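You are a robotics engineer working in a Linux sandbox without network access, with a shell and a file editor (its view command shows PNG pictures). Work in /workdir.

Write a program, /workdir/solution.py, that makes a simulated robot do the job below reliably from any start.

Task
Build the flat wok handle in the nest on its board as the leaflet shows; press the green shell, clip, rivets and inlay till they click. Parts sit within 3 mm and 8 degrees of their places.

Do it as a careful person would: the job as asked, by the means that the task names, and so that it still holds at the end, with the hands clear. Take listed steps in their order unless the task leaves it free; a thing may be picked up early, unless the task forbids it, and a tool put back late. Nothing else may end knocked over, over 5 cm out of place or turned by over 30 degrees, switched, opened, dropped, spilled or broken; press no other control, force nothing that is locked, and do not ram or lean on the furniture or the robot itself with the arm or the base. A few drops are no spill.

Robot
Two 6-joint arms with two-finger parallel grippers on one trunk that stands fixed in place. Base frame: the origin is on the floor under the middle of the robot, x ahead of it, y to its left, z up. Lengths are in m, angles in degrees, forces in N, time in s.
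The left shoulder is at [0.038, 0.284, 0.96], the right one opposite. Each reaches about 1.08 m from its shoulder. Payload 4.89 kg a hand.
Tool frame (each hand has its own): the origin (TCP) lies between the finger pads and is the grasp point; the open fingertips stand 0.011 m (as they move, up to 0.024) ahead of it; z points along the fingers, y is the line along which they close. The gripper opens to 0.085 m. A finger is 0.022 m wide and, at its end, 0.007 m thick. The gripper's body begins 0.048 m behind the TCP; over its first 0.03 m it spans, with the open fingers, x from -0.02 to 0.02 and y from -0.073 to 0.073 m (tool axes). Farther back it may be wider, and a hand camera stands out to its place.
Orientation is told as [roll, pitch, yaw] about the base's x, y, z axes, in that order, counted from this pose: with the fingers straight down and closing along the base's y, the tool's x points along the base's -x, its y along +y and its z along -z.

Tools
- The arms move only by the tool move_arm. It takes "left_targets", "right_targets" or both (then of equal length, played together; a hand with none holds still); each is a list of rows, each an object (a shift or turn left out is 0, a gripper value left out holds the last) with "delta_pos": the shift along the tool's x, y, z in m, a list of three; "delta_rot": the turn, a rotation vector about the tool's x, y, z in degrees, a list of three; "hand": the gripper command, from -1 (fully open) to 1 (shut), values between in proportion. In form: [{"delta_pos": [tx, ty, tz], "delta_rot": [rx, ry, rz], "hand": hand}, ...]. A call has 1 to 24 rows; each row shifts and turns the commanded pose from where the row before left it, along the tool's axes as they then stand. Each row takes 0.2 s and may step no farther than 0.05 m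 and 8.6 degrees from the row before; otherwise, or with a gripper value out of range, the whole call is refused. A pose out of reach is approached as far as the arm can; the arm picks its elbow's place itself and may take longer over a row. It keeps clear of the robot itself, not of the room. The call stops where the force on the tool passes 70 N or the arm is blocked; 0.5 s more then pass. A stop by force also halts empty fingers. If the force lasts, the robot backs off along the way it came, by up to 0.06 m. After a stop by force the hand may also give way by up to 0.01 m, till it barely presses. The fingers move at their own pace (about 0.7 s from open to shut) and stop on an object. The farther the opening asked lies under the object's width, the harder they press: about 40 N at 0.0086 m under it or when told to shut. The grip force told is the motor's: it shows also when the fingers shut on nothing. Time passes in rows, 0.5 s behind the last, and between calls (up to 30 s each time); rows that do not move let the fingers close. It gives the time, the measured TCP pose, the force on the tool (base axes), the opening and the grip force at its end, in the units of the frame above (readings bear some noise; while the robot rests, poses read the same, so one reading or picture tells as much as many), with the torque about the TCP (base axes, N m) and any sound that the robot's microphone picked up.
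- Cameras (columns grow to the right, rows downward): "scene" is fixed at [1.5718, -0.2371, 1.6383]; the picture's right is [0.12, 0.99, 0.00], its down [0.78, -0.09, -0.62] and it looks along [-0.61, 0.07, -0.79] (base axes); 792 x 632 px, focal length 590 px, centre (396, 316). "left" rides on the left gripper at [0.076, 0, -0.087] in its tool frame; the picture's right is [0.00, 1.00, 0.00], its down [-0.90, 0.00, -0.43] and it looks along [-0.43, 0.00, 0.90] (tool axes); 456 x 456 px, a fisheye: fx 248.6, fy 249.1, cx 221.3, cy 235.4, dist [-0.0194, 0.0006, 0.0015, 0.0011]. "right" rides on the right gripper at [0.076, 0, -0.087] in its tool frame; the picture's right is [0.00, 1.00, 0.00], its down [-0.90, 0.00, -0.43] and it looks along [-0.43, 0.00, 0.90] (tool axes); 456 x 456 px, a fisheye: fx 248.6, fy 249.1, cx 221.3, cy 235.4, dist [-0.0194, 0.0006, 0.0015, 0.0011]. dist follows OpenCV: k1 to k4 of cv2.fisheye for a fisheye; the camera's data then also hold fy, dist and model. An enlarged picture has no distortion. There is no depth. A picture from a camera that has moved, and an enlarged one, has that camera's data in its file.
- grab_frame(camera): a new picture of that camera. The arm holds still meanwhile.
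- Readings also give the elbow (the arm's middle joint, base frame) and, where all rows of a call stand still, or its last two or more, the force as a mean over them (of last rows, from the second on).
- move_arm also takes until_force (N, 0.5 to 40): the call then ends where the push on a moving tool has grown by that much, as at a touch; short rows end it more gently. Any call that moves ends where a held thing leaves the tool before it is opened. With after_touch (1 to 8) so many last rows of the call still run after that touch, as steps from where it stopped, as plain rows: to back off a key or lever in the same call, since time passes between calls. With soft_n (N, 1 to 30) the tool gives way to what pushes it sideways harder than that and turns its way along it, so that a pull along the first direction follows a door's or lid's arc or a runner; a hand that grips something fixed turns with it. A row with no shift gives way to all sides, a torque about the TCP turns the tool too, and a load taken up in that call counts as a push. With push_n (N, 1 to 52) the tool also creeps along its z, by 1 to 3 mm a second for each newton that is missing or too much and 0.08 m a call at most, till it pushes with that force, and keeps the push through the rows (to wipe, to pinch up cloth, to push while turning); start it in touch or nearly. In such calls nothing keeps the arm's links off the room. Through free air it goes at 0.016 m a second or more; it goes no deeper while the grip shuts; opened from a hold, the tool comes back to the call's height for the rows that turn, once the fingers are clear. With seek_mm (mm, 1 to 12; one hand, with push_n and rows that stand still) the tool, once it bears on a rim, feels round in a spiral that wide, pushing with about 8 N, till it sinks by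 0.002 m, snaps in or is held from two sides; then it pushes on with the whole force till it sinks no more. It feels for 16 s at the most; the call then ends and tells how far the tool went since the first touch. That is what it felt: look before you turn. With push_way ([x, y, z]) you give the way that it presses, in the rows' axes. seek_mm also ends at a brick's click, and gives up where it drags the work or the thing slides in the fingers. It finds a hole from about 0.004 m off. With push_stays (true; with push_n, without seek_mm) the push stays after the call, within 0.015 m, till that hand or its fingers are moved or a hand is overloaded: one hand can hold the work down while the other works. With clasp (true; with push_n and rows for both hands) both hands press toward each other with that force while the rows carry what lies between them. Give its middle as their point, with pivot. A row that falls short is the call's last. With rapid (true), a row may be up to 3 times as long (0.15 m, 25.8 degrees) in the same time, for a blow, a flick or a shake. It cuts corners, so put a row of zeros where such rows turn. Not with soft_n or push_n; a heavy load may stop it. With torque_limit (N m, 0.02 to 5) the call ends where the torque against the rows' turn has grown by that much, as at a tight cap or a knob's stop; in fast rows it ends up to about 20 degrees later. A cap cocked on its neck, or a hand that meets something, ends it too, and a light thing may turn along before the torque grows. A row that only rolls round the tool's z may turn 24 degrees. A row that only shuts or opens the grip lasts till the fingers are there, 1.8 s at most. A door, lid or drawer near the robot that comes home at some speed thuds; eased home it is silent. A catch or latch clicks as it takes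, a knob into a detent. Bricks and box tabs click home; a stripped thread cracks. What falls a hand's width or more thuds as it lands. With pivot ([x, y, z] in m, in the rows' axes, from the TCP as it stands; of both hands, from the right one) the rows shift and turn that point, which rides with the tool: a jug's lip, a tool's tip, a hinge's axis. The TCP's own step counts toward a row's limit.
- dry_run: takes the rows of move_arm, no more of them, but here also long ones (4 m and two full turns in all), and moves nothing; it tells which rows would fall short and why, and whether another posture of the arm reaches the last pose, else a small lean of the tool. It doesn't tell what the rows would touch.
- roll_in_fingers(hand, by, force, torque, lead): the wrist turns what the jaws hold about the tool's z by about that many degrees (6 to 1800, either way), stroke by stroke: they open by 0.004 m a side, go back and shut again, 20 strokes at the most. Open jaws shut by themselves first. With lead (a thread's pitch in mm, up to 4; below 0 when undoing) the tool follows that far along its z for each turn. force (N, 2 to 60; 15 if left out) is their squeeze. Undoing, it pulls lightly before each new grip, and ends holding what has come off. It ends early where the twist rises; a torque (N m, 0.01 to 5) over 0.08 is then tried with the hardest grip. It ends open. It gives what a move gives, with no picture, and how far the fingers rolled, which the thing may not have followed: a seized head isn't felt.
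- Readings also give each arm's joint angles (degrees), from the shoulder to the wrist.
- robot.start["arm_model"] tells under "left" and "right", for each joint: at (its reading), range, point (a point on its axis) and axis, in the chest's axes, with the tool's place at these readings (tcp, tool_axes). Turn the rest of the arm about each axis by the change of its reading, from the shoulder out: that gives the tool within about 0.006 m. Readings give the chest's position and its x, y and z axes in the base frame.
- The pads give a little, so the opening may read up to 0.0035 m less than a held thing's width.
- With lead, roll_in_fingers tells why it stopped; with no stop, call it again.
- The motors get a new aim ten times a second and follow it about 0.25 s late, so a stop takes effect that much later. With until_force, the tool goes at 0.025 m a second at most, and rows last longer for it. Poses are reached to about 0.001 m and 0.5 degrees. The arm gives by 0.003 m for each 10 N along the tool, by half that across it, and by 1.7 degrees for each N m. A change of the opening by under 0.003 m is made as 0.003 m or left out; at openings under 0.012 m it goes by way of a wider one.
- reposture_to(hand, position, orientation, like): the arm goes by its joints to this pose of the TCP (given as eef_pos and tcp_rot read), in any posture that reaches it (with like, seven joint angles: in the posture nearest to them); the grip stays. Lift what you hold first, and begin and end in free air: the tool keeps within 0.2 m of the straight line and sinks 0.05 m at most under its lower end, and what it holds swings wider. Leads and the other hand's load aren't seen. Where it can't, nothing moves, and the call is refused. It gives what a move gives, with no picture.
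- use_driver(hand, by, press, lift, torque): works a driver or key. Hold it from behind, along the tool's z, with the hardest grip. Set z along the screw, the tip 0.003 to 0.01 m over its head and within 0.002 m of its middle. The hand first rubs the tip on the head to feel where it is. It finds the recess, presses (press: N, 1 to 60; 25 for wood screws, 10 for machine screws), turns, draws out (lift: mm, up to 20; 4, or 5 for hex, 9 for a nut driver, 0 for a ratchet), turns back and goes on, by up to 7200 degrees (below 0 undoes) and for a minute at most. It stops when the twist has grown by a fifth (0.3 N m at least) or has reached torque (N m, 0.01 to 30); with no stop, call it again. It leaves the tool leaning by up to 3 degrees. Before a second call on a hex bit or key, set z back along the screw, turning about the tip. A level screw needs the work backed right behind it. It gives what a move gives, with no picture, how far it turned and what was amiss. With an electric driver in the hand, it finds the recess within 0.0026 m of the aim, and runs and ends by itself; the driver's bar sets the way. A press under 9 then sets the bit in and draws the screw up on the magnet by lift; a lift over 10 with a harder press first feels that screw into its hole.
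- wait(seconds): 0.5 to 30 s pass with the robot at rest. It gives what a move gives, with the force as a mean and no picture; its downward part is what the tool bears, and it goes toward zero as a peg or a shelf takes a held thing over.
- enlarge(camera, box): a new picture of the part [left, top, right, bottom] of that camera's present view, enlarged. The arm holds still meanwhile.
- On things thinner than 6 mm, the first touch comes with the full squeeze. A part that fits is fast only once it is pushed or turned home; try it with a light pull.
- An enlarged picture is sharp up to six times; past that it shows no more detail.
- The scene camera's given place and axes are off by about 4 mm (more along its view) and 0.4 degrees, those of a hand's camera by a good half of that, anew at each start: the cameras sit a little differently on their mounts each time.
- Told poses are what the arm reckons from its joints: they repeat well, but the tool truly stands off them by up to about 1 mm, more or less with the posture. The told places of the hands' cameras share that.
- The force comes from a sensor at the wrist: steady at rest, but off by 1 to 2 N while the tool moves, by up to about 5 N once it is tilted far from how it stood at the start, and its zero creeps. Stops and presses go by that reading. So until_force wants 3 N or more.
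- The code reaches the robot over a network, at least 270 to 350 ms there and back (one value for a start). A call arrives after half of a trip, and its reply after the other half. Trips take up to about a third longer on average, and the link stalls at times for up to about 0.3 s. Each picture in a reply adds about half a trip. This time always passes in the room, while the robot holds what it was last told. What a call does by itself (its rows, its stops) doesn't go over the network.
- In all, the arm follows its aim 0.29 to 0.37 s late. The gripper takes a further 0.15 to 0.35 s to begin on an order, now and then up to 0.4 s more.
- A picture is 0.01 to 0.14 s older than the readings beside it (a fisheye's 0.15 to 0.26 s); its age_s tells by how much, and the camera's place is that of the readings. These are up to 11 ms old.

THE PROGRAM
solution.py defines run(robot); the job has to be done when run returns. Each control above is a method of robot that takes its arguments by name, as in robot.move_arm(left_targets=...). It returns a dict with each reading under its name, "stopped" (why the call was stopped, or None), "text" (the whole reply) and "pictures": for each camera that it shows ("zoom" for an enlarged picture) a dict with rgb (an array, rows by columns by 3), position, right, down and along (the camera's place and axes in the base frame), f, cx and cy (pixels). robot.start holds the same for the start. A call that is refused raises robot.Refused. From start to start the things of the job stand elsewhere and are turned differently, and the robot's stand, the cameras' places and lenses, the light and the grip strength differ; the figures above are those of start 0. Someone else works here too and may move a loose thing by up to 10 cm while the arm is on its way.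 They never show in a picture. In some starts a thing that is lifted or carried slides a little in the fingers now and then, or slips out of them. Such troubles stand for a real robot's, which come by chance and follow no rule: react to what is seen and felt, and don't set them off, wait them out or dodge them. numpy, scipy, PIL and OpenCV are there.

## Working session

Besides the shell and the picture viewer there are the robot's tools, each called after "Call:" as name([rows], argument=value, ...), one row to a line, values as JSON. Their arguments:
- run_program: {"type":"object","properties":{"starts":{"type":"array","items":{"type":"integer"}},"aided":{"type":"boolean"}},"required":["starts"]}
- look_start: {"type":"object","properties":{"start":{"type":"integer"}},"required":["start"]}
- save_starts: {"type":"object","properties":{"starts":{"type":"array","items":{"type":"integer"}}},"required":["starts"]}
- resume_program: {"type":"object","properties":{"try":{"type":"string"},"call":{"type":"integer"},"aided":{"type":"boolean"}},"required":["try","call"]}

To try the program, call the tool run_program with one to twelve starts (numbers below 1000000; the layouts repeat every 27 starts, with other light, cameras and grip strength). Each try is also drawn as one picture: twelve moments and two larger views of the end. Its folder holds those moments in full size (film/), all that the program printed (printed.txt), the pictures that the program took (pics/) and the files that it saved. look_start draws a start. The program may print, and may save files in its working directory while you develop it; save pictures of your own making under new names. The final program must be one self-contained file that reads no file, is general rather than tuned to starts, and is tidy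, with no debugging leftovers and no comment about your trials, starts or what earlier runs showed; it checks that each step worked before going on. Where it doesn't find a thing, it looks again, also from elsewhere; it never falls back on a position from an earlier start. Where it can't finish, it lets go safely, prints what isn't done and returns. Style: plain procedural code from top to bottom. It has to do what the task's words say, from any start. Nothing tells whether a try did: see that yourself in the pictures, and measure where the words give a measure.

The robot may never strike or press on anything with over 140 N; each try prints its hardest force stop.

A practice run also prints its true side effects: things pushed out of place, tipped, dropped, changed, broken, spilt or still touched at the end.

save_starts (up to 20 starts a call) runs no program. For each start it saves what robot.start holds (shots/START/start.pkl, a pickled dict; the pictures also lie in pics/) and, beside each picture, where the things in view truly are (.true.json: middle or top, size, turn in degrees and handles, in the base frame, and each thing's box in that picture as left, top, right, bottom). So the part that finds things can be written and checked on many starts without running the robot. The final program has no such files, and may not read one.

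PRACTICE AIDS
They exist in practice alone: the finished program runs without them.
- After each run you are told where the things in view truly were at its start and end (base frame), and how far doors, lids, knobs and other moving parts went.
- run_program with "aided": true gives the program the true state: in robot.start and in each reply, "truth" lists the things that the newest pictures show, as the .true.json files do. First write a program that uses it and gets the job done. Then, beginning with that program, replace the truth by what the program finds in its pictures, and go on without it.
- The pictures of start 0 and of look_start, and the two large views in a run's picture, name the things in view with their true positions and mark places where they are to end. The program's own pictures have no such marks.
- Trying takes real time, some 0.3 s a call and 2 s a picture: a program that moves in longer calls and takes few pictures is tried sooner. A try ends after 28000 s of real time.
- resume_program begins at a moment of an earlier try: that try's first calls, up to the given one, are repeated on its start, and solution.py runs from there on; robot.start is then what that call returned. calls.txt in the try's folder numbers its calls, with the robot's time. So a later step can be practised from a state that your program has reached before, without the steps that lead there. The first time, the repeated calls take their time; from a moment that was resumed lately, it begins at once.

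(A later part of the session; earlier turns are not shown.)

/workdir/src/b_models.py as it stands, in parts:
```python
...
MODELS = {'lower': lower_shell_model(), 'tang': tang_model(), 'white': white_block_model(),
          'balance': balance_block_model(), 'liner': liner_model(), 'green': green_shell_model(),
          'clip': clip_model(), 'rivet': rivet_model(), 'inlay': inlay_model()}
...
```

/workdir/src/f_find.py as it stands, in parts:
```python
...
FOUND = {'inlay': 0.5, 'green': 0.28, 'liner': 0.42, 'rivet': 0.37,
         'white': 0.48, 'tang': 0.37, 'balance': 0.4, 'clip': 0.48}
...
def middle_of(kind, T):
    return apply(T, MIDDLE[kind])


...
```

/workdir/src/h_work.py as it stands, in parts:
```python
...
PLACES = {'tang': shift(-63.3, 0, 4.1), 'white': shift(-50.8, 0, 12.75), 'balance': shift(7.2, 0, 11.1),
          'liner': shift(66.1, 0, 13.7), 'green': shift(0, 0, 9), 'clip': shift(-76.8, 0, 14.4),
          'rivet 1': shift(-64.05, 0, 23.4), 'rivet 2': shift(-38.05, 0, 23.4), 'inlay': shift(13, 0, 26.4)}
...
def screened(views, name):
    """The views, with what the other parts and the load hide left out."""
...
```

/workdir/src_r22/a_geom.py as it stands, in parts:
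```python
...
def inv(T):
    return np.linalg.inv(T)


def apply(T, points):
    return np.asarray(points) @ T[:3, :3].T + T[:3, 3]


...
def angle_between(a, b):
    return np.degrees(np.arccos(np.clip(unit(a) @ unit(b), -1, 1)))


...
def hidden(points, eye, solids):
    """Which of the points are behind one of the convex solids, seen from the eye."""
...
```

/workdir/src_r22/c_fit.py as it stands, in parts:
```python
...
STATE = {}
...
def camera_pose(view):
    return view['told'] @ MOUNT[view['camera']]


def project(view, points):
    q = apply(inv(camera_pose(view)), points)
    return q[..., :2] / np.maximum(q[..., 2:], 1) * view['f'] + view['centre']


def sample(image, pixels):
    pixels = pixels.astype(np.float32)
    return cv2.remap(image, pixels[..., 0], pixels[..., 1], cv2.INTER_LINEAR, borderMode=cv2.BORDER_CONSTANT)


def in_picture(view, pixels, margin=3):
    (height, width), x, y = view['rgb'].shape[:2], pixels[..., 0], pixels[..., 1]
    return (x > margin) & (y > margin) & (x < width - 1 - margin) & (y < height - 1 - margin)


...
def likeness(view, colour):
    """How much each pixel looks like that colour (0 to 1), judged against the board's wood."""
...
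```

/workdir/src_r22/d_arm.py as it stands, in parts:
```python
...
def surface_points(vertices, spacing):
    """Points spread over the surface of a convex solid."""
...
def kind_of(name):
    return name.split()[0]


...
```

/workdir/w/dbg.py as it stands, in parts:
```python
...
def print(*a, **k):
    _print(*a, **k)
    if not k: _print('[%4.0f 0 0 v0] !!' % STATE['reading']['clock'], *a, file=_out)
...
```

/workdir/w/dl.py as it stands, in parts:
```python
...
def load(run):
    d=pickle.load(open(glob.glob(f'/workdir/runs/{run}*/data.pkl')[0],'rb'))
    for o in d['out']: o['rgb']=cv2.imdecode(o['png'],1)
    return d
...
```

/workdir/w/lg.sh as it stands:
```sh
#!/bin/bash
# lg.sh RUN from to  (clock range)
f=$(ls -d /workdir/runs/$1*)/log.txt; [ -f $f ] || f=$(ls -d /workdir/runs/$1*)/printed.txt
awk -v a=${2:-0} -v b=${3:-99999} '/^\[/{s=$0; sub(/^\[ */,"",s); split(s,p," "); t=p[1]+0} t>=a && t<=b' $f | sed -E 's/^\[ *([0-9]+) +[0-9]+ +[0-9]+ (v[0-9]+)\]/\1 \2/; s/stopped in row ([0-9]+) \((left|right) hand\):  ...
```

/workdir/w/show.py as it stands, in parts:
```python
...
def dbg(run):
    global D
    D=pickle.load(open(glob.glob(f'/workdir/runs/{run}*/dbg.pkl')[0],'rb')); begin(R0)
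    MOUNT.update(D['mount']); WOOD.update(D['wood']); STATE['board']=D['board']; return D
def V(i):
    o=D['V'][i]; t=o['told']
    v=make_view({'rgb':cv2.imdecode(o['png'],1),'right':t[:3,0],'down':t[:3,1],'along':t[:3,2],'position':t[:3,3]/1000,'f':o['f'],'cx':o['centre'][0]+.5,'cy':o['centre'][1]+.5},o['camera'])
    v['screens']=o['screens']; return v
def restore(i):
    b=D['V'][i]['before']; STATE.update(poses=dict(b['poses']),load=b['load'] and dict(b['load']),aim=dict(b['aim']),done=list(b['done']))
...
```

Call:
run_program(starts=[310,311,312,313,314,315,316,317,318])

```text
start 310: the program ran to its end; ended at 924 s after 458 calls; force stops 0; side effects: none; picture: runs/025_start310/film.png
truly, at the start (base frame, m): bracket tang middle [0.799, -0.06, 0.772], turned -172.0 degrees; white heat block middle [0.68, 0.045, 0.765], turned 58.0 degrees; balance block middle [0.786, 0.036, 0.766], turned 78.0 degrees; brass hole liner middle [0.892, -0.048, 0.769], turned -28.0 degrees; green upper shell middle [0.953, -0.185, 0.767], turned 123.0 degrees; steel neck clip middle [0.63, 0.077, 0.762], turned 117.0 degrees; black push rivet middle [0.586, 0.001, 0.765], turned 107.0 degrees; black push rivet middle [0.975, -0.106, 0.765], turned -85.0 degrees; red grip inlay middle [0.643, -0.021, 0.771], turned -45.0 degrees; wok handle middle [0.744, 0.376, 0.759], turned -39.0 degrees; black lower shell middle [0.873, -0.216, 0.766], turned -45.0 degrees; handle parts board middle [0.817, -0.095, 0.759], turned -45.0 degrees; ring-handled wok middle [0.706, 0.587, 0.825], turned -23.0 degrees; speckled riveted wok middle [0.722, 0.577, 0.806], turned -21.0 degrees; speckled wok middle [0.947, 0.237, 0.794], turned -29.0 degrees
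truly, at the end (base frame, m): bracket tang middle [0.83, -0.17, 0.776], turned -45.0 degrees; white heat block middle [0.839, -0.179, 0.772], turned -46.0 degrees; brass hole liner middle [0.921, -0.262, 0.773], turned 163.0 degrees; green upper shell middle [0.874, -0.215, 0.776], turned -46.0 degrees; steel neck clip middle [0.693, -0.004, 0.764], turned -29.0 degrees; black push rivet middle [0.59, 0.002, 0.765], turned 26.0 degrees; black push rivet middle [0.979, -0.106, 0.765], turned -4.0 degrees; red grip inlay middle [0.644, -0.021, 0.771], turned -45.0 degrees; ring-handled wok middle [0.706, 0.587, 0.825], turned -23.0 degrees
truly, parts that move: tie rod end cap slides from 0 (shut) to 80 (open) mm: -0 at the start, -0 to -0 on the way, -0 at the end
The white heat block: it slipped out of the fingers.
The balance block: the fingers did not get hold of it.
The brass hole liner: it slipped out of the fingers.
The steel neck clip: it slipped out of the fingers.
The steel neck clip: the right hand was stopped on its way.
The steel neck clip: the right hand was stopped on its way.
The steel neck clip: the right hand was stopped on its way.
The steel neck clip: the right hand was stopped on its way.
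The steel neck clip: the right hand was stopped on its way.
The steel neck clip: the right hand was stopped on its way.
The steel neck clip: the right hand was stopped on its way.
The steel neck clip: the right hand was stopped on its way.
The steel neck clip: the right hand was stopped on its way.
The steel neck clip: the right hand was stopped on its way.
The steel neck clip: the right hand was stopped on its way.
The steel neck clip: the right hand was stopped on its way.
The steel neck clip: the right hand was stopped on its way.
The steel neck clip: the right hand was stopped on its way.
The steel neck clip: the right hand was stopped on its way.
Stopped: the steel neck clip could not be fitted. Not done: steel neck clip, first rivet, second rivet, red grip inlay.
done 5

start 311: the program ran to its end; ended at 952 s after 445 calls; force stops 0; side effects: none; picture: runs/025_start311/film.png
truly, at the start (base frame, m): bracket tang middle [0.785, 0.028, 0.772], turned -45.0 degrees; white heat block middle [0.671, 0.146, 0.765], turned -66.0 degrees; balance block middle [0.643, -0.066, 0.766], turned 145.0 degrees; brass hole liner middle [0.747, -0.066, 0.769], turned -109.0 degrees; green upper shell middle [0.912, -0.106, 0.767], turned -45.0 degrees; steel neck clip middle [0.886, -0.155, 0.764], turned 72.0 degrees; black push rivet middle [0.82, -0.1, 0.765], turned -137.0 degrees; black push rivet middle [0.747, 0.081, 0.765], turned -169.0 degrees; red grip inlay middle [0.608, 0.014, 0.771], turned -45.0 degrees; wok handle middle [0.708, 0.412, 0.759], turned -39.0 degrees; speckled wok middle [0.911, 0.272, 0.794], turned -29.0 degrees; screwdriver middle [0.894, 0.297, 0.773], turned 51.0 degrees; ring-handled wok middle [0.671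, 0.623, 0.825], turned -23.0 degrees; speckled riveted wok middle [0.687, 0.612, 0.806], turned -21.0 degrees; handle parts board middle [0.781, -0.06, 0.759], turned -45.0 degrees
truly, at the end (base frame, m): bracket tang middle [0.792, -0.133, 0.776], turned -45.0 degrees; white heat block middle [0.801, -0.142, 0.772], turned 134.0 degrees; balance block middle [0.764, -0.175, 0.766], turned 133.0 degrees; brass hole liner middle [0.745, -0.065, 0.769], turned -109.0 degrees; green upper shell middle [0.911, -0.104, 0.767], turned -45.0 degrees; steel neck clip middle [0.865, -0.13, 0.764], turned 75.0 degrees; black push rivet middle [0.822, -0.102, 0.765], turned -55.0 degrees; black push rivet middle [0.747, 0.078, 0.765], turned -86.0 degrees; red grip inlay middle [0.607, 0.016, 0.771], turned -45.0 degrees; ring-handled wok middle [0.671, 0.623, 0.825], turned -23.0 degrees; wok handle middle [0.708, 0.412, 0.759], turned -39.0 degrees; speckled riveted wok middle [0.687, 0.612, 0.806], turned -21.0 degrees
truly, parts that move: tie rod end cap slides from 0 (shut) to 80 (open) mm: -0 at the start, -0 to -0 on the way, -0 at the end
The balance block: it slipped out of the fingers.
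The balance block: the fingers did not get hold of it.
The balance block: the fingers did not get hold of it.
The balance block: the fingers did not get hold of it.
The balance block: the fingers did not get hold of it.
The balance block: the fingers did not get hold of it.
The balance block: the fingers did not get hold of it.
The balance block: it is no longer where it was seen.
The balance block: the fingers did not get hold of it.
The balance block: it is no longer where it was seen.
The balance block: it is no longer where it was seen.
The balance block: the fingers did not get hold of it.
The balance block: the fingers did not get hold of it.
The balance block: the fingers did not get hold of it.
The balance block: the fingers did not get hold of it.
The balance block: the fingers did not get hold of it.
Stopped: the balance block could not be fitted. Not done: balance block, brass hole liner, green upper shell, steel neck clip, first rivet, second rivet, red grip inlay.
done 2

start 312: the program ran to its end; ended at 973 s after 453 calls; force stops 0; side effects: none; picture: runs/025_start312/film.png
truly, at the start (base frame, m): bracket tang middle [0.65, 0.098, 0.772], turned 109.0 degrees; white heat block middle [0.786, 0.062, 0.765], turned 180.0 degrees; balance block middle [0.495, 0.17, 0.762], turned 6.0 degrees; brass hole liner middle [0.827, -0.112, 0.769], turned -133.0 degrees; green upper shell middle [0.9, -0.09, 0.767], turned -47.0 degrees; steel neck clip middle [0.593, 0.24, 0.764], turned 141.0 degrees; black push rivet middle [0.71, 0.036, 0.765], turned -96.0 degrees; black push rivet middle [0.5, 0.039, 0.755], turned 70.0 degrees; red grip inlay middle [0.537, 0.085, 0.771], turned -45.0 degrees; black lower shell middle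 [0.767, -0.11, 0.766], turned -45.0 degrees; handle parts board middle [0.711, 0.011, 0.759], turned -45.0 degrees; wok handle middle [0.638, 0.482, 0.759], turned -39.0 degrees; speckled wok middle [0.841, 0.343, 0.794], turned -29.0 degrees; screwdriver middle [0.823, 0.367, 0.773], turned 51.0 degrees
truly, at the end (base frame, m): bracket tang middle [0.722, -0.064, 0.776], turned -44.0 degrees; white heat block middle [0.731, -0.073, 0.772], turned 135.0 degrees; balance block middle [0.773, -0.114, 0.77], turned -45.0 degrees; brass hole liner middle [0.814, -0.155, 0.773], turned 135.0 degrees; green upper shell middle [0.767, -0.109, 0.776], turned -45.0 degrees; steel neck clip middle [0.713, -0.055, 0.774], turned -45.0 degrees; black push rivet middle [0.722, -0.064, 0.782], turned -100.0 degrees; black push rivet middle [0.74, -0.082, 0.782], turned 66.0 degrees; red grip inlay middle [0.777, -0.118, 0.786], turned 135.0 degrees; wok handle middle [0.638, 0.482, 0.759], turned -39.0 degrees; ring-handled wok middle [0.6, 0.693, 0.825], turned -23.0 degrees; speckled riveted wok middle [0.616, 0.683, 0.806], turned -21.0 degrees
truly, parts that move: tie rod end cap slides from 0 (shut) to 80 (open) mm: -0 at the start, -0 to -0 on the way, -0 at the end
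The white heat block: it slipped out of the fingers.
The green upper shell: it slipped out of the fingers.
The first rivet: it slipped out of the fingers.
The second rivet: it slipped out of the fingers.
done 9

start 313: the program ran to its end; ended at 1005 s after 518 calls; force stops 0; side effects: none; picture: runs/025_start313/film.png
truly, at the start (base frame, m): bracket tang middle [0.747, 0.144, 0.772], turned -133.0 degrees; white heat block middle [0.673, 0.205, 0.765], turned 136.0 degrees; balance block middle [0.807, 0.047, 0.766], turned -33.0 degrees; brass hole liner middle [0.703, 0.278, 0.769], turned -32.0 degrees; green upper shell middle [0.948, 0.0, 0.767], turned -45.0 degrees; steel neck clip middle [0.73, 0.011, 0.764], turned -134.0 degrees; black push rivet middle [0.784, -0.071, 0.765], turned 90.0 degrees; black push rivet middle [0.759, 0.213, 0.765], turned -135.0 degrees; red grip inlay middle [0.643, 0.12, 0.771], turned -45.0 degrees; wok handle middle [0.744, 0.518, 0.759], turned -39.0 degrees; black lower shell middle [0.873, -0.074, 0.766], turned -45.0 degrees
truly, at the end (base frame, m): bracket tang middle [0.828, -0.03, 0.776], turned -43.0 degrees; white heat block middle [0.837, -0.039, 0.772], turned 136.0 degrees; brass hole liner middle [0.921, -0.12, 0.773], turned -113.0 degrees; green upper shell middle [0.873, -0.074, 0.776], turned -44.0 degrees; steel neck clip middle [0.818, -0.02, 0.774], turned -44.0 degrees; black push rivet middle [0.827, -0.029, 0.782], turned -153.0 degrees; black push rivet middle [0.846, -0.047, 0.782], turned 15.0 degrees; red grip inlay middle [0.882, -0.083, 0.786], turned -45.0 degrees
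truly, parts that move: tie rod end cap slides from 0 (shut) to 80 (open) mm: -0 at the start, -0 to -0 on the way, -0 at the end
The bracket tang: it slipped out of the fingers.
The brass hole liner: it slipped out of the fingers.
The brass hole liner: it slipped out of the fingers.
The green upper shell: it slipped out of the fingers.
The first rivet: it slipped out of the fingers.
The second rivet: it slipped out of the fingers.
The red grip inlay: it slipped out of the fingers.
The red grip inlay: the fingers did not get hold of it.
done 9

start 314: the program ran to its end; ended at 1997 s after 881 calls; force stops 0; side effects: none; picture: runs/025_start314/film.png
truly, at the start (base frame, m): bracket tang middle [0.794, 0.012, 0.772], turned -133.0 degrees; white heat block middle [0.722, 0.121, 0.765], turned -109.0 degrees; balance block middle [0.716, 0.015, 0.766], turned -128.0 degrees; brass hole liner middle [0.774, -0.174, 0.769], turned 175.0 degrees; green upper shell middle [0.945, -0.114, 0.767], turned -139.0 degrees; steel neck clip middle [0.862, -0.062, 0.764], turned -64.0 degrees; black push rivet middle [0.924, -0.202, 0.765], turned 52.0 degrees; black push rivet middle [0.992, -0.164, 0.765], turned 100.0 degrees; red grip inlay middle [0.643, -0.021, 0.771], turned -45.0 degrees; wok handle middle [0.744, 0.376, 0.759], turned -39.0 degrees; black lower shell middle [0.873, -0.216, 0.766], turned -45.0 degrees
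truly, at the end (base frame, m): bracket tang middle [0.828, -0.171, 0.776], turned -44.0 degrees; white heat block middle [0.838, -0.18, 0.772], turned 136.0 degrees; balance block middle [0.88, -0.221, 0.77], turned 135.0 degrees; brass hole liner middle [0.921, -0.262, 0.773], turned 48.0 degrees; green upper shell middle [0.874, -0.216, 0.776], turned -45.0 degrees; steel neck clip middle [0.82, -0.161, 0.774], turned -45.0 degrees; black push rivet middle [0.847, -0.189, 0.782], turned -121.0 degrees; black push rivet middle [0.829, -0.171, 0.782], turned 173.0 degrees; red grip inlay middle [0.884, -0.225, 0.786], turned -45.0 degrees
The bracket tang: it slipped out of the fingers.
The bracket tang: it is not seen in the fingers.
The bracket tang: it is no longer where it was seen.
The bracket tang: it is not seen in the fingers.
The balance block: it slipped out of the fingers.
The balance block: the fingers did not get hold of it.
The balance block: the fingers did not get hold of it.
The balance block: the fingers did not get hold of it.
The balance block: the fingers did not get hold of it.
The balance block: it is no longer where it was seen.
The balance block: it is no longer where it was seen.
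The balance block: it is no longer where it was seen.
The balance block: it is no longer where it was seen.
The balance block: the fingers did not get hold of it.
The balance block: the fingers did not get hold of it.
The balance block: it is no longer where it was seen.
The brass hole liner: it slipped out of the fingers.
The green upper shell: it slipped out of the fingers.
The steel neck clip: it slipped out of the fingers.
The first rivet: it slipped out of the fingers.
The second rivet: it slipped out of the fingers.
The red grip inlay: it slipped out of the fingers.
done 9

start 315: the program ran to its end; ended at 890 s after 413 calls; force stops 0; side effects: none; picture: runs/025_start315/film.png
truly, at the start (base frame, m): bracket tang middle [0.769, 0.047, 0.772], turned 170.0 degrees; white heat block middle [0.734, 0.117, 0.765], turned 43.0 degrees; balance block middle [0.686, -0.117, 0.766], turned -133.0 degrees; brass hole liner middle [0.828, -0.078, 0.769], turned 118.0 degrees; green upper shell middle [0.92, -0.142, 0.767], turned 134.0 degrees; steel neck clip middle [0.763, -0.168, 0.764], turned -57.0 degrees; black push rivet middle [0.967, -0.111, 0.765], turned -161.0 degrees; black push rivet middle [0.691, -0.013, 0.765], turned 118.0 degrees; red grip inlay middle [0.643, -0.021, 0.771], turned -45.0 degrees; black lower shell middle [0.873, -0.216, 0.766], turned -45.0 degrees; wok handle middle [0.744, 0.376, 0.759], turned -39.0 degrees; handle parts board middle [0.817, -0.095, 0.759], turned -45.0 degrees; nut middle [0.848, 0.272, 0.753], turned -58.0 degrees
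truly, at the end (base frame, m): bracket tang middle [0.829, -0.171, 0.776], turned -44.0 degrees; white heat block middle [0.838, -0.18, 0.772], turned -45.0 degrees; balance block middle [0.817, -0.231, 0.766], turned 143.0 degrees; brass hole liner middle [0.828, -0.078, 0.769], turned 118.0 degrees; green upper shell middle [0.92, -0.142, 0.767], turned 134.0 degrees; steel neck clip middle [0.763, -0.168, 0.764], turned -65.0 degrees; black push rivet middle [0.966, -0.107, 0.765], turned 117.0 degrees; black push rivet middle [0.687, -0.014, 0.765], turned -161.0 degrees; red grip inlay middle [0.643, -0.021, 0.771], turned -45.0 degrees
truly, parts that move: tie rod end cap slides from 0 (shut) to 80 (open) mm: -0 at the start, -0 to -0 on the way, -0 at the end
The balance block: it slipped out of the fingers.
The balance block: the fingers did not get hold of it.
The balance block: the fingers did not get hold of it.
The balance block: there is no way to grip it.
The balance block: the fingers did not get hold of it.
The balance block: the fingers did not get hold of it.
The balance block: the fingers did not get hold of it.
The balance block: there is no way to grip it.
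The balance block: the fingers did not get hold of it.
The balance block: the fingers did not get hold of it.
The balance block: there is no way to grip it.
The balance block: there is no way to grip it.
The balance block: there is no way to grip it.
The balance block: there is no way to grip it.
The balance block: there is no way to grip it.
The balance block: a finger met something on its way down.
Stopped: the balance block could not be fitted. Not done: balance block, brass hole liner, green upper shell, steel neck clip, first rivet, second rivet, red grip inlay.
done 2

start 316: the program ran to its end; ended at 1084 s after 511 calls; force stops 0; side effects: none; picture: runs/025_start316/film.png
truly, at the start (base frame, m): bracket tang middle [0.804, 0.004, 0.772], turned 29.0 degrees; white heat block middle [0.675, 0.096, 0.765], turned 40.0 degrees; balance block middle [0.928, -0.032, 0.762], turned 50.0 degrees; brass hole liner middle [0.685, 0.183, 0.769], turned 129.0 degrees; green upper shell middle [0.912, -0.106, 0.767], turned -45.0 degrees; steel neck clip middle [0.559, 0.002, 0.764], turned -143.0 degrees; black push rivet middle [0.641, -0.03, 0.765], turned -124.0 degrees; black push rivet middle [0.75, -0.07, 0.765], turned -100.0 degrees; red grip inlay middle [0.608, 0.014, 0.771], turned -45.0 degrees; wok handle middle [0.708, 0.412, 0.759], turned -39.0 degrees; speckled wok middle [0.911, 0.272, 0.794], turned -29.0 degrees; screwdriver middle [0.894, 0.297, 0.773], turned 51.0 degrees; handle parts board middle [0.781, -0.06, 0.759], turned -45.0 degrees
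truly, at the end (base frame, m): bracket tang middle [0.793, -0.135, 0.776], turned -45.0 degrees; white heat block middle [0.802, -0.144, 0.772], turned -45.0 degrees; balance block middle [0.901, -0.093, 0.782], turned 150.0 degrees; brass hole liner middle [0.685, 0.183, 0.769], turned 129.0 degrees; green upper shell middle [0.912, -0.106, 0.767], turned -45.0 degrees; steel neck clip middle [0.559, 0.002, 0.764], turned -142.0 degrees; black push rivet middle [0.644, -0.032, 0.765], turned -43.0 degrees; black push rivet middle [0.754, -0.07, 0.765], turned -18.0 degrees; red grip inlay middle [0.608, 0.014, 0.771], turned -45.0 degrees; ring-handled wok middle [0.671, 0.623, 0.825], turned -23.0 degrees; wok handle middle [0.708, 0.412, 0.759], turned -39.0 degrees; speckled riveted wok middle [0.687, 0.612, 0.806], turned -21.0 degrees
truly, parts that move: tie rod end cap slides from 0 (shut) to 80 (open) mm: -0 at the start, -0 to -0 on the way, -0 at the end
The white heat block: it slipped out of the fingers.
The balance block: it slipped out of the fingers.
The balance block: it is no longer where it was seen.
The balance block: the fingers did not get hold of it.
The balance block: the fingers did not get hold of it.
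The balance block: the fingers did not get hold of it.
The balance block: the fingers did not get hold of it.
The balance block: the fingers did not get hold of it.
The balance block: the fingers did not get hold of it.
The balance block: the fingers did not get hold of it.
The balance block: the fingers did not get hold of it.
The balance block: the fingers did not get hold of it.
The balance block: the fingers did not get hold of it.
The balance block: the fingers did not get hold of it.
The balance block: the fingers did not get hold of it.
The balance block: the fingers did not get hold of it.
The balance block: the fingers did not get hold of it.
Stopped: the balance block could not be fitted. Not done: balance block, brass hole liner, green upper shell, steel neck clip, first rivet, second rivet, red grip inlay.
done 2

start 317: the program ran to its end; ended at 992 s after 488 calls; force stops 0; side effects: none; picture: runs/025_start317/film.png
truly, at the start (base frame, m): bracket tang middle [0.734, 0.036, 0.772], turned -36.0 degrees; white heat block middle [0.626, 0.117, 0.765], turned -45.0 degrees; balance block middle [0.558, 0.076, 0.766], turned 97.0 degrees; brass hole liner middle [0.575, 0.153, 0.769], turned 154.0 degrees; green upper shell middle [0.855, -0.145, 0.767], turned 137.0 degrees; steel neck clip middle [0.878, -0.062, 0.76], turned 85.0 degrees; black push rivet middle [0.838, -0.002, 0.758], turned 120.0 degrees; black push rivet middle [0.664, -0.165, 0.765], turned -16.0 degrees; red grip inlay middle [0.537, 0.014, 0.771], turned -45.0 degrees; black lower shell middle [0.767, -0.18, 0.766], turned -45.0 degrees; handle parts board middle [0.711, -0.06, 0.759], turned -45.0 degrees; wok handle middle [0.638, 0.412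, 0.759], turned -39.0 degrees; flat handle leaflet middle [1.048, -0.409, 0.883], turned -43.0 degrees; speckled wok middle [0.841, 0.272, 0.794], turned -29.0 degrees
truly, at the end (base frame, m): bracket tang middle [0.725, -0.141, 0.776], turned -45.0 degrees; white heat block middle [0.733, -0.15, 0.772], turned -45.0 degrees; balance block middle [0.775, -0.19, 0.77], turned -45.0 degrees; brass hole liner middle [0.816, -0.233, 0.773], turned -86.0 degrees; green upper shell middle [0.769, -0.186, 0.776], turned -45.0 degrees; steel neck clip middle [0.715, -0.131, 0.774], turned -46.0 degrees; black push rivet middle [0.743, -0.159, 0.782], turned 100.0 degrees; black push rivet middle [0.724, -0.14, 0.782], turned -146.0 degrees; red grip inlay middle [0.778, -0.195, 0.786], turned 134.0 degrees; ring-handled wok middle [0.6, 0.623, 0.825], turned -23.0 degrees; wok handle middle [0.638, 0.412, 0.759], turned -39.0 degrees; speckled riveted wok middle [0.616, 0.612, 0.806], turned -21.0 degrees
truly, parts that move: tie rod end cap slides from 0 (shut) to 80 (open) mm: -0 at the start, -0 to -0 on the way, -0 at the end
The white heat block: it slipped out of the fingers.
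The green upper shell: it slipped out of the fingers.
The steel neck clip: it slipped out of the fingers.
The first rivet: it slipped out of the fingers.
The second rivet: it slipped out of the fingers.
The red grip inlay: it slipped out of the fingers.
done 9

start 318: the program ran to its end; ended at 856 s after 427 calls; force stops 0; side effects: none; picture: runs/025_start318/film.png
truly, at the start (base frame, m): bracket tang middle [0.623, 0.169, 0.772], turned 108.0 degrees; white heat block middle [0.67, 0.243, 0.765], turned 62.0 degrees; balance block middle [0.639, -0.016, 0.762], turned 134.0 degrees; brass hole liner middle [0.75, 0.059, 0.769], turned -87.0 degrees; green upper shell middle [0.867, 0.023, 0.767], turned 139.0 degrees; steel neck clip middle [0.571, 0.23, 0.76], turned -173.0 degrees; black push rivet middle [0.722, 0.223, 0.765], turned -173.0 degrees; black push rivet middle [0.799, 0.111, 0.765], turned -125.0 degrees; red grip inlay middle [0.573, 0.12, 0.771], turned -45.0 degrees; speckled wok middle [0.876, 0.379, 0.794], turned -29.0 degrees; wok handle middle [0.673, 0.518, 0.759], turned -39.0 degrees; screwdriver middle [0.858, 0.403, 0.773], turned 51.0 degrees; handle parts board middle [0.746, 0.046, 0.759], turned -45.0 degrees; patterned rag middle [0.957, 0.218, 0.752], its own corners [[0.919, 0.161, 0.755], [0.898, 0.191, 0.753], [0.992, 0.273, 0.753], [1.014, 0.243, 0.755]], 41% lying open; black lower shell middle [0.803, -0.074, 0.766], turned -45.0 degrees; ring-handled wok middle [0.635, 0.729, 0.825], turned -23.0 degrees
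truly, at the end (base frame, m): bracket tang middle [0.758, -0.03, 0.776], turned -44.0 degrees; white heat block middle [0.767, -0.039, 0.772], turned -44.0 degrees; balance block middle [0.808, -0.078, 0.77], turned -45.0 degrees; brass hole liner middle [0.851, -0.12, 0.773], turned -119.0 degrees; green upper shell middle [0.803, -0.074, 0.776], turned -44.0 degrees; steel neck clip middle [0.748, -0.02, 0.774], turned -44.0 degrees; black push rivet middle [0.776, -0.048, 0.782], turned 31.0 degrees; black push rivet middle [0.757, -0.029, 0.782], turned 108.0 degrees; red grip inlay middle [0.813, -0.083, 0.786], turned -44.0 degrees; wok handle middle [0.673, 0.518, 0.759], turned -39.0 degrees
truly, parts that move: tie rod end cap slides from 0 (shut) to 80 (open) mm: -0 at the start, -0 to -0 on the way, -0 at the end
The bracket tang: it slipped out of the fingers.
The green upper shell: it slipped out of the fingers.
The first rivet: it slipped out of the fingers.
The second rivet: it slipped out of the fingers.
done 9
```

```bash
cd /workdir; W=210 w/lg.sh 025_start311 180 400 | grep -v "handle\|creep left 0" | head -40; echo; W=330 w/lg.sh 025_start310 380 2000 | grep -A14 "DROP clip" | head -40
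```

```text
180 v43 confirm balance True 0.55 (-92.4 -102.8 6.9) tilt 0
180 v43 plan balance 2 0 right cost 5.1 w 27+7.0/7.0 lean 15>15 grip (1.5 0 26.3)
196 v44   picked gap 26.8 seen 0.58 off (-0.8 0.4 -0.4)
196 v44 DROP balance 5 8
199 v0 !! The balance block: it slipped out of the fingers.
207 v48 HEAP balance [('(93.0 -52.1 28.0)', '16', '0.49'), ('(126.2 -49.3 20.8)', '45', '0.47'), ('(125.9 -49.5 21.6)', '44', '0.46')]
226 v52 HEAP balance [('(125.5 -51.8 14.6)', '7', '0.61'), ('(122.0 -52.2 16.3)', '4', '0.59'), ('(124.6 -46.0 15.1)', '46', '0.47')]
226 v52 confirm balance True 0.61 misfit (10.3 3.5 7.6)(-7.0 -7.6 3.5)
226 v52 confirm balance True 0.61 misfit (10.3 3.5 7.6)(-7.0 -7.6 3.5)
226 v52 plan balance 2 0 right cost 2.2 w 27+7.0/7.0 lean 7>0 grip (0 0 22.3)
261 v0 !! The balance block: the fingers did not get hold of it.
278 v67 survey {'lower': '(124.9 -44.6 0)', 'tang': '(62.1 -44.8 4.0)', 'white': '(74.4 -45.6 13.2)', 'balance': '(124.3 -48.5 15.1)', 'inlay': '(-175.3 -69.4 11.4)', 'green': '(125.0 60.8 0)', 'liner': '(-20.0
303 v71 confirm balance True 0.49 misfit (12.4 5.7 3.8)(-9.2 -8.3 5.7)
303 v71 plan balance 2 0 right cost 2.1 w 27+7.0/7.0 lean 4>0 grip (0.0 0 22.3)
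315 v0 !! The balance block: the fingers did not get hold of it.
322 v76 confirm balance True 0.55 misfit (12.5 5.5 3.7)(-9.7 -7.9 5.5)
322 v76 plan balance 2 0 right cost 6.1 w 27+7.0/7.0 lean 4>0 grip (0 0 22.3)
337 v0 !! The balance block: the fingers did not get hold of it.
353 v91 survey {'lower': '(125.3 -44.7 0)', 'tang': '(62.6 -44.9 4.0)', 'white': '(74.8 -45.6 13.2)', 'balance': '(124.2 -48.9 16.9)', 'inlay': '(-175.2 -69.5 11.5)', 'green': '(125.0 60.7 0)', 'liner': '(-19.9
377 v95 confirm balance True 0.50 misfit (12.2 5.6 3.6)(-9.1 -8.2 5.6)
377 v95 plan balance 2 0 right cost 6.1 w 27+7.0/7.0 lean 3>0 grip (0.0 0 22.3)
390 v0 !! The balance block: the fingers did not get hold of it.
398 v100 HEAP balance [('(168.8 -51.9 16.2)', '3', '0.65'), ('(163.6 -52.3 17.5)', '18', '0.54'), ('(137.3 -47.9 19.9)', '45', '0.51')]

472 v87 DROP clip 5 24
474 v0 !! The steel neck clip: it slipped out of the fingers.
487 v91 confirm clip True 0.80 (-152.4 -22.7 5.0) tilt 90
487 v91 confirm clip True 0.82 (-152.4 -22.7 5.0) tilt 90
487 v91 plan clip 2 0 right cost 13.0 w 41+7.0/7.0 lean 60>30 grip (-7.5 0 21.8)
496 v0 !! The steel neck clip: the right hand was stopped on its way.
506 v93   whole   handle 0.61 (-0.4 -0.1) -0.17
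518 v105 survey {'lower': '(126.1 -44.4 0)', 'tang': '(61.6 -43.6 4.5)', 'white': '(74.6 -43.6 13.3)', 'balance': '(132.5 -44.9 10.7)', 'liner': '(191.3 -44.6 14.0)', 'green': '(126.1 -44.4 9.0)', 'clip': '(-152.4 -22.7 5.0)', 'inlay': '(-175.1 -70.1 11.4)', 'rivet 1': '(-229.7 -91.4 6.4)', 'rivet 2': '(122.9 107.8 6.4)'}
535 v107 confirm clip True 0.82 (-152.4 -23.0 5.1) tilt 90
535 v107 plan clip 2 0 right cost 13.0 w 41+7.0/7.0 lean 60>30 grip (-7.5 0 21.8)
542 v0 !! The steel neck clip: the right hand was stopped on its way.
549 v109 confirm clip True 0.82 (-152.2 -23.0 5.0) tilt 90
549 v109 plan clip 2 0 right cost 13.0 w 41+7.0/7.0 lean 60>30 grip (-7.5 0 21.8)
555 v0 !! The steel neck clip: the right hand was stopped on its way.
565 v111   whole   handle 0.61 (-0.2 0) 00
```

```bash
cd /workdir && python w/show.py 025_start311 46,47,50,51,52,70 520; awk '$2>486 && $2<500' runs/025_start310/calls.txt
```

```text
243 487.3 s move_arm
244 487.6 s enlarge
245 495.5 s move_arm
246 496.7 s move_arm
```

View /workdir/w/a.png

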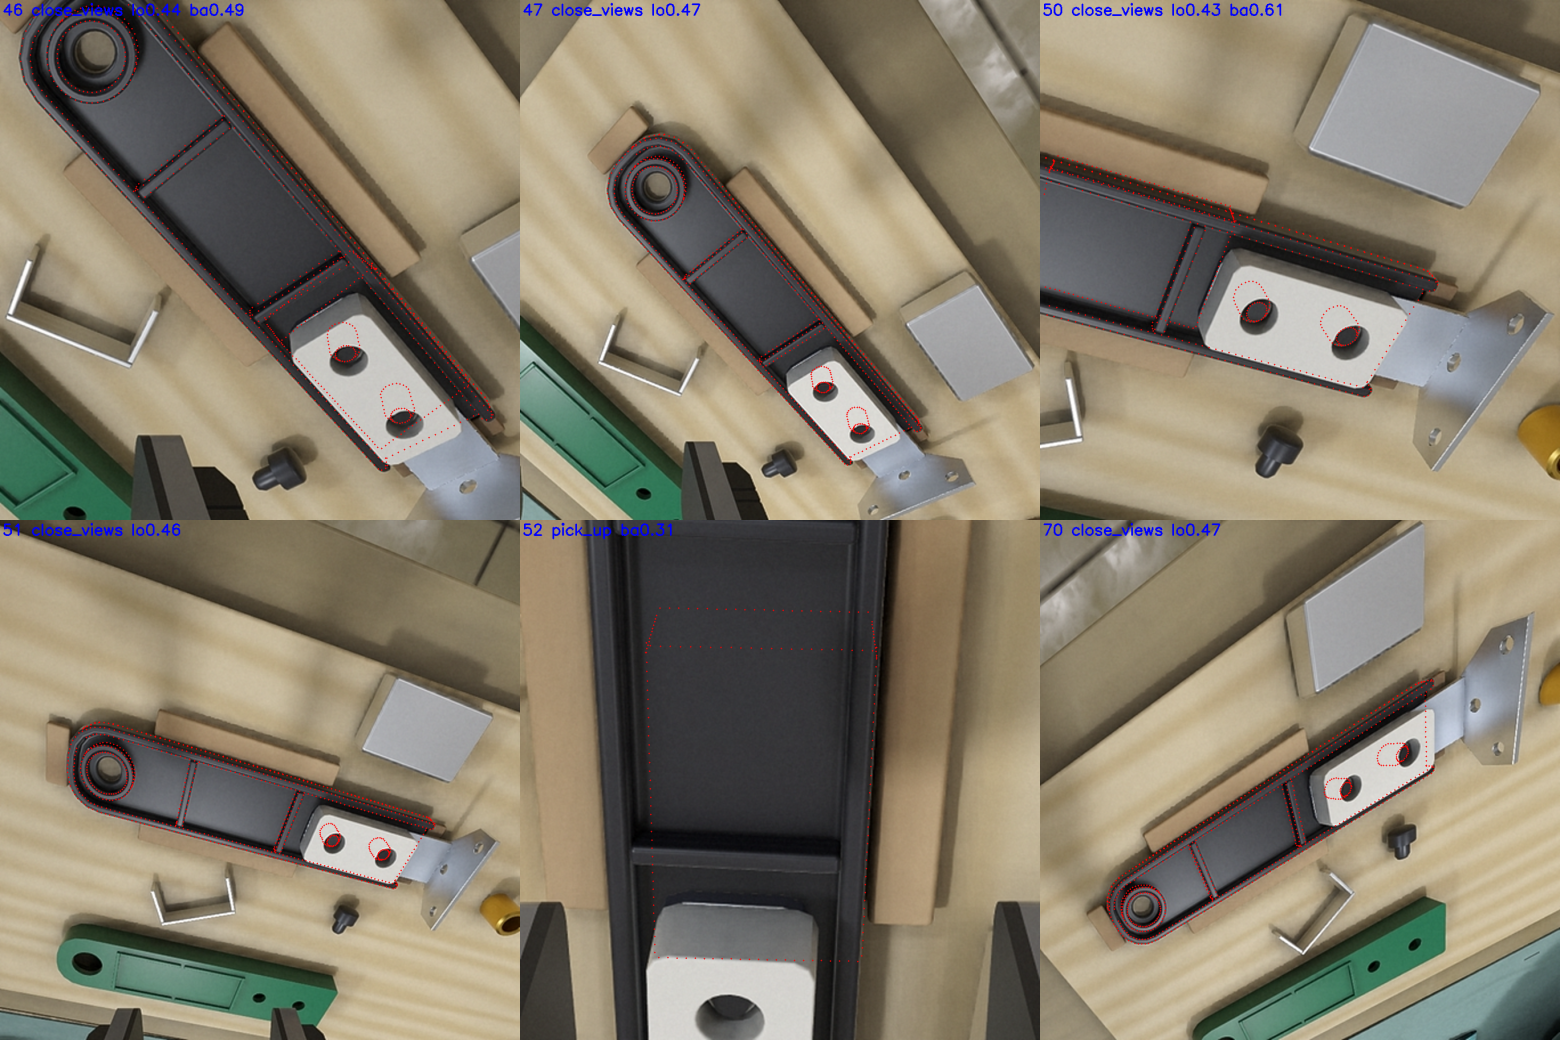

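```bash
cd /workdir && cat > w/t31.py <<'P'
exec(open('/workdir/w/show.py').read().split("if __name__")[0])
import multiprocessing as mp
CORE={k:np.vstack([0.85*surface_points(v,4)+0.15*v.mean(0) for v in m['solids']]) for k,m in MODELS.items()}
def shares(kind,T,v):
    P=apply(T,CORE[kind]); px=project(v,P); keep=in_picture(v,px)&~hidden(P,camera_pose(v)[:3,3],v['screens'])
    if keep.sum()<5: return None
    return {c:float(sample(likeness(v,c),px[keep][None]).mean()) for c in ('pale','black','green','red','brass')}
def one(run):
    D=dbg(run); out=[]
    for i,o in enumerate(D['V']):
        if o['by'] not in('close_views','pick_up','bring','line_up'): continue
        best={}
        for k,T,s in o['fits']:
            if k!='lower' and s>best.get(k,(0,-1))[1]: best[k]=(T,s)
        for k,(T,s) in best.items():
            if s<0.75*FOUND[k]: continue
            restore(i); STATE['board']=D['board']; v=V(i)
            names=[n for n in PLACES if kind_of(n)==k and n not in STATE['done']]
            if not names: continue
            n=names[0]
            if STATE['load'] is None or STATE['load']['name']!=n:
                STATE['poses'][n]=T; STATE['load']=None; v=screened([v],n)[0]
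            sh=shares(k,T,v)
            if sh: 
                x,y,_=apply(inv(STATE['poses']['lower']),middle_of(k,T))
                out.append((run,i,o['by'],k,s,abs(x)<95 and abs(y)<22,angle_between(T[:3,2],Z),sh))
    return out
runs=[r.split('/')[3] for r in sorted(glob.glob('/workdir/runs/02[35]_start*/dbg.pkl')+glob.glob('/workdir/runs/019_start*/dbg.pkl'))]
with mp.Pool(4) as p: R=sum(p.map(one,runs),[])
pickle.dump(R,open('/workdir/w/shares.pkl','wb'))
P
nproc; time python w/t31.py && python - <<'P'
import pickle,numpy as np
R=pickle.load(open('/workdir/w/shares.pkl','rb'))
col={'tang':'pale','white':'pale','balance':'pale','clip':'pale','liner':'brass','green':'green','rivet':'black','inlay':'red'}
np.set_printoptions(precision=2,suppress=True,linewidth=200)
for k,c in col.items():
  for by in ('close_views','pick_up','bring','line_up'):
    for on in (False,True):
        r=[x for x in R if x[3]==k and x[2]==by and x[5]==on and not (k=='balance' and x[0][-3:] in('311','314','315','316'))]
        if not r: continue
        own=[x[7][c] for x in r]; blk=[x[7]['black'] for x in r]
        print('%-8s%-12s%d n=%3d own'%(k,by,on,len(r)),np.percentile(own,[0,3,10,50]),'black',np.percentile(blk,[50,90,97,100]))
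r=[x for x in R if x[3]=='balance' and x[2]=='close_views' and x[0][-3:] in('311','314','315','316')]
for on in (0,1): print(on,np.histogram([x[7]['pale'] for x in r if x[5]==on],np.arange(0,1.01,.1))[0],np.histogram([x[7]['black'] for x in r if x[5]==on],np.arange(0,1.01,.1))[0])
P
```

```text
2
tang    close_views 0 n= 74 own [0.08 0.26 0.62 0.81] black [0.01 0.22 0.58 0.73]
tang    close_views 1 n= 60 own [0.08 0.11 0.58 0.7 ] black [0.1  0.13 0.25 0.27]
tang    pick_up     0 n= 34 own [0.06 0.8  0.91 0.91] black [0.03 0.19 0.24 0.37]
tang    pick_up     1 n=  1 own [0.42 0.42 0.42 0.42] black [0.92 0.92 0.92 0.92]
tang    bring       1 n= 27 own [0.75 0.78 0.81 0.85] black [0.08 0.21 0.57 0.58]
tang    line_up     1 n= 34 own [0.75 0.76 0.76 0.87] black [0.18 0.34 0.74 0.77]
white   close_views 0 n= 82 own [0.01 0.68 0.79 0.87] black [0.06 0.15 0.21 0.26]
white   close_views 1 n= 60 own [0.76 0.83 0.88 0.91] black [0.09 0.13 0.19 0.28]
white   pick_up     0 n= 36 own [0.38 0.81 0.9  0.92] black [0.06 0.08 0.09 0.09]
white   pick_up     1 n=  1 own [0.93 0.93 0.93 0.93] black [0.09 0.09 0.09 0.09]
white   bring       0 n=  1 own [1. 1. 1. 1.] black [0.04 0.04 0.04 0.04]
white   bring       1 n= 30 own [0.82 0.82 0.83 0.87] black [0.34 0.46 0.51 0.52]
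white   line_up     1 n= 28 own [0.78 0.8  0.82 0.88] black [0.37 0.45 0.53 0.54]
balance close_views 0 n= 58 own [0.45 0.68 0.82 0.88] black [0.   0.01 0.52 0.8 ]
balance close_views 1 n= 50 own [0.79 0.82 0.83 0.85] black [0.1  0.15 0.17 0.17]
balance pick_up     0 n= 26 own [0.94 0.94 0.95 0.96] black [0.02 0.12 0.22 0.23]
balance pick_up     1 n=  1 own [0.96 0.96 0.96 0.96] black [0.05 0.05 0.05 0.05]
balance bring       1 n= 25 own [0.9  0.92 0.94 0.99] black [0.23 0.51 0.59 0.65]
balance line_up     1 n= 43 own [0.87 0.89 0.9  0.94] black [0.31 0.56 0.64 0.74]
clip    close_views 0 n=168 own [0.14 0.17 0.2  0.42] black [0.   0.02 0.05 0.19]
clip    close_views 1 n=112 own [0.29 0.35 0.53 0.62] black [0.06 0.11 0.13 0.17]
clip    pick_up     0 n= 63 own [0.12 0.12 0.16 0.31] black [0.   0.05 0.12 0.33]
clip    pick_up     1 n=  9 own [0.67 0.68 0.68 0.73] black [0.08 0.16 0.17 0.17]
clip    bring       0 n= 32 own [0.04 0.05 0.05 0.12] black [0.   0.04 0.09 0.13]
clip    bring       1 n= 36 own [0.37 0.37 0.38 0.43] black [0.1  0.27 0.46 0.6 ]
clip    line_up     1 n= 36 own [0.44 0.51 0.53 0.61] black [0.31 0.42 0.49 0.51]
liner   close_views 0 n= 78 own [0.83 0.87 0.93 1.  ] black [0.   0.   0.   0.01]
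liner   close_views 1 n= 70 own [0.71 0.76 0.83 0.9 ] black [0.06 0.17 0.22 0.26]
liner   pick_up     0 n= 33 own [0.77 0.78 0.78 0.94] black [0.   0.03 0.04 0.05]
liner   pick_up     1 n=  6 own [0.66 0.66 0.66 0.86] black [0.07 0.3  0.31 0.31]
liner   bring       0 n=  3 own [0.83 0.84 0.85 0.91] black [0.08 0.15 0.16 0.17]
liner   bring       1 n= 31 own [0.83 0.83 0.88 0.93] black [0.05 0.08 0.11 0.14]
liner   line_up     1 n= 28 own [0.64 0.66 0.73 0.84] black [0.12 0.24 0.29 0.37]
green   close_views 0 n= 76 own [0.65 0.74 0.77 0.82] black [0.06 0.14 0.16 0.23]
green   close_views 1 n= 96 own [0.8  0.82 0.83 0.87] black [0.06 0.09 0.1  0.11]
green   pick_up     0 n= 32 own [0.83 0.87 0.92 0.95] black [0.04 0.05 0.05 0.05]
green   bring       0 n=  1 own [0.99 0.99 0.99 0.99] black [0. 0. 0. 0.]
green   line_up     1 n= 28 own [0.94 0.94 0.95 0.97] black [0.02 0.03 0.03 0.04]
rivet   close_views 0 n=252 own [0.59 0.67 0.77 0.91] black [0.91 0.99 1.   1.  ]
rivet   close_views 1 n=182 own [0.64 0.67 0.72 0.8 ] black [0.8  0.9  0.97 1.  ]
rivet   pick_up     0 n= 95 own [0.8  0.83 0.87 0.98] black [0.98 1.   1.   1.  ]
rivet   pick_up     1 n=  5 own [0.78 0.79 0.81 0.89] black [0.89 0.95 0.98 0.99]
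rivet   bring       0 n= 38 own [0.85 0.9  0.9  0.95] black [0.95 0.98 1.   1.  ]
rivet   bring       1 n= 53 own [0.89 0.91 0.92 0.97] black [0.97 1.   1.   1.  ]
rivet   line_up     1 n= 49 own [0.86 0.86 0.87 0.91] black [0.91 0.99 1.   1.  ]
inlay   close_views 0 n= 46 own [0.82 0.82 0.84 0.85] black [0. 0. 0. 0.]
inlay   close_views 1 n=106 own [0.2  0.29 0.34 0.85] black [0.   0.   0.01 0.06]
inlay   pick_up     0 n= 22 own [0.83 0.83 0.83 0.84] black [0. 0. 0. 0.]
inlay   pick_up     1 n=  6 own [0.84 0.84 0.84 0.84] black [0. 0. 0. 0.]
inlay   bring       1 n= 22 own [0.84 0.84 0.85 0.85] black [0.04 0.05 0.06 0.06]
inlay   line_up     1 n= 21 own [0.84 0.84 0.85 0.85] black [0.03 0.05 0.06 0.07]
0 [2 2 1 1 0 0 0 1 6 1] [13  1  0  0  0  0  0  0  0  0]
1 [ 0  3  7 18 34 24 35 16 10  3] [  4   2   0   0   3   1   2   2   6 130]
real	3m54.143s
user	7m11.833s
sys	0m18.394s
```

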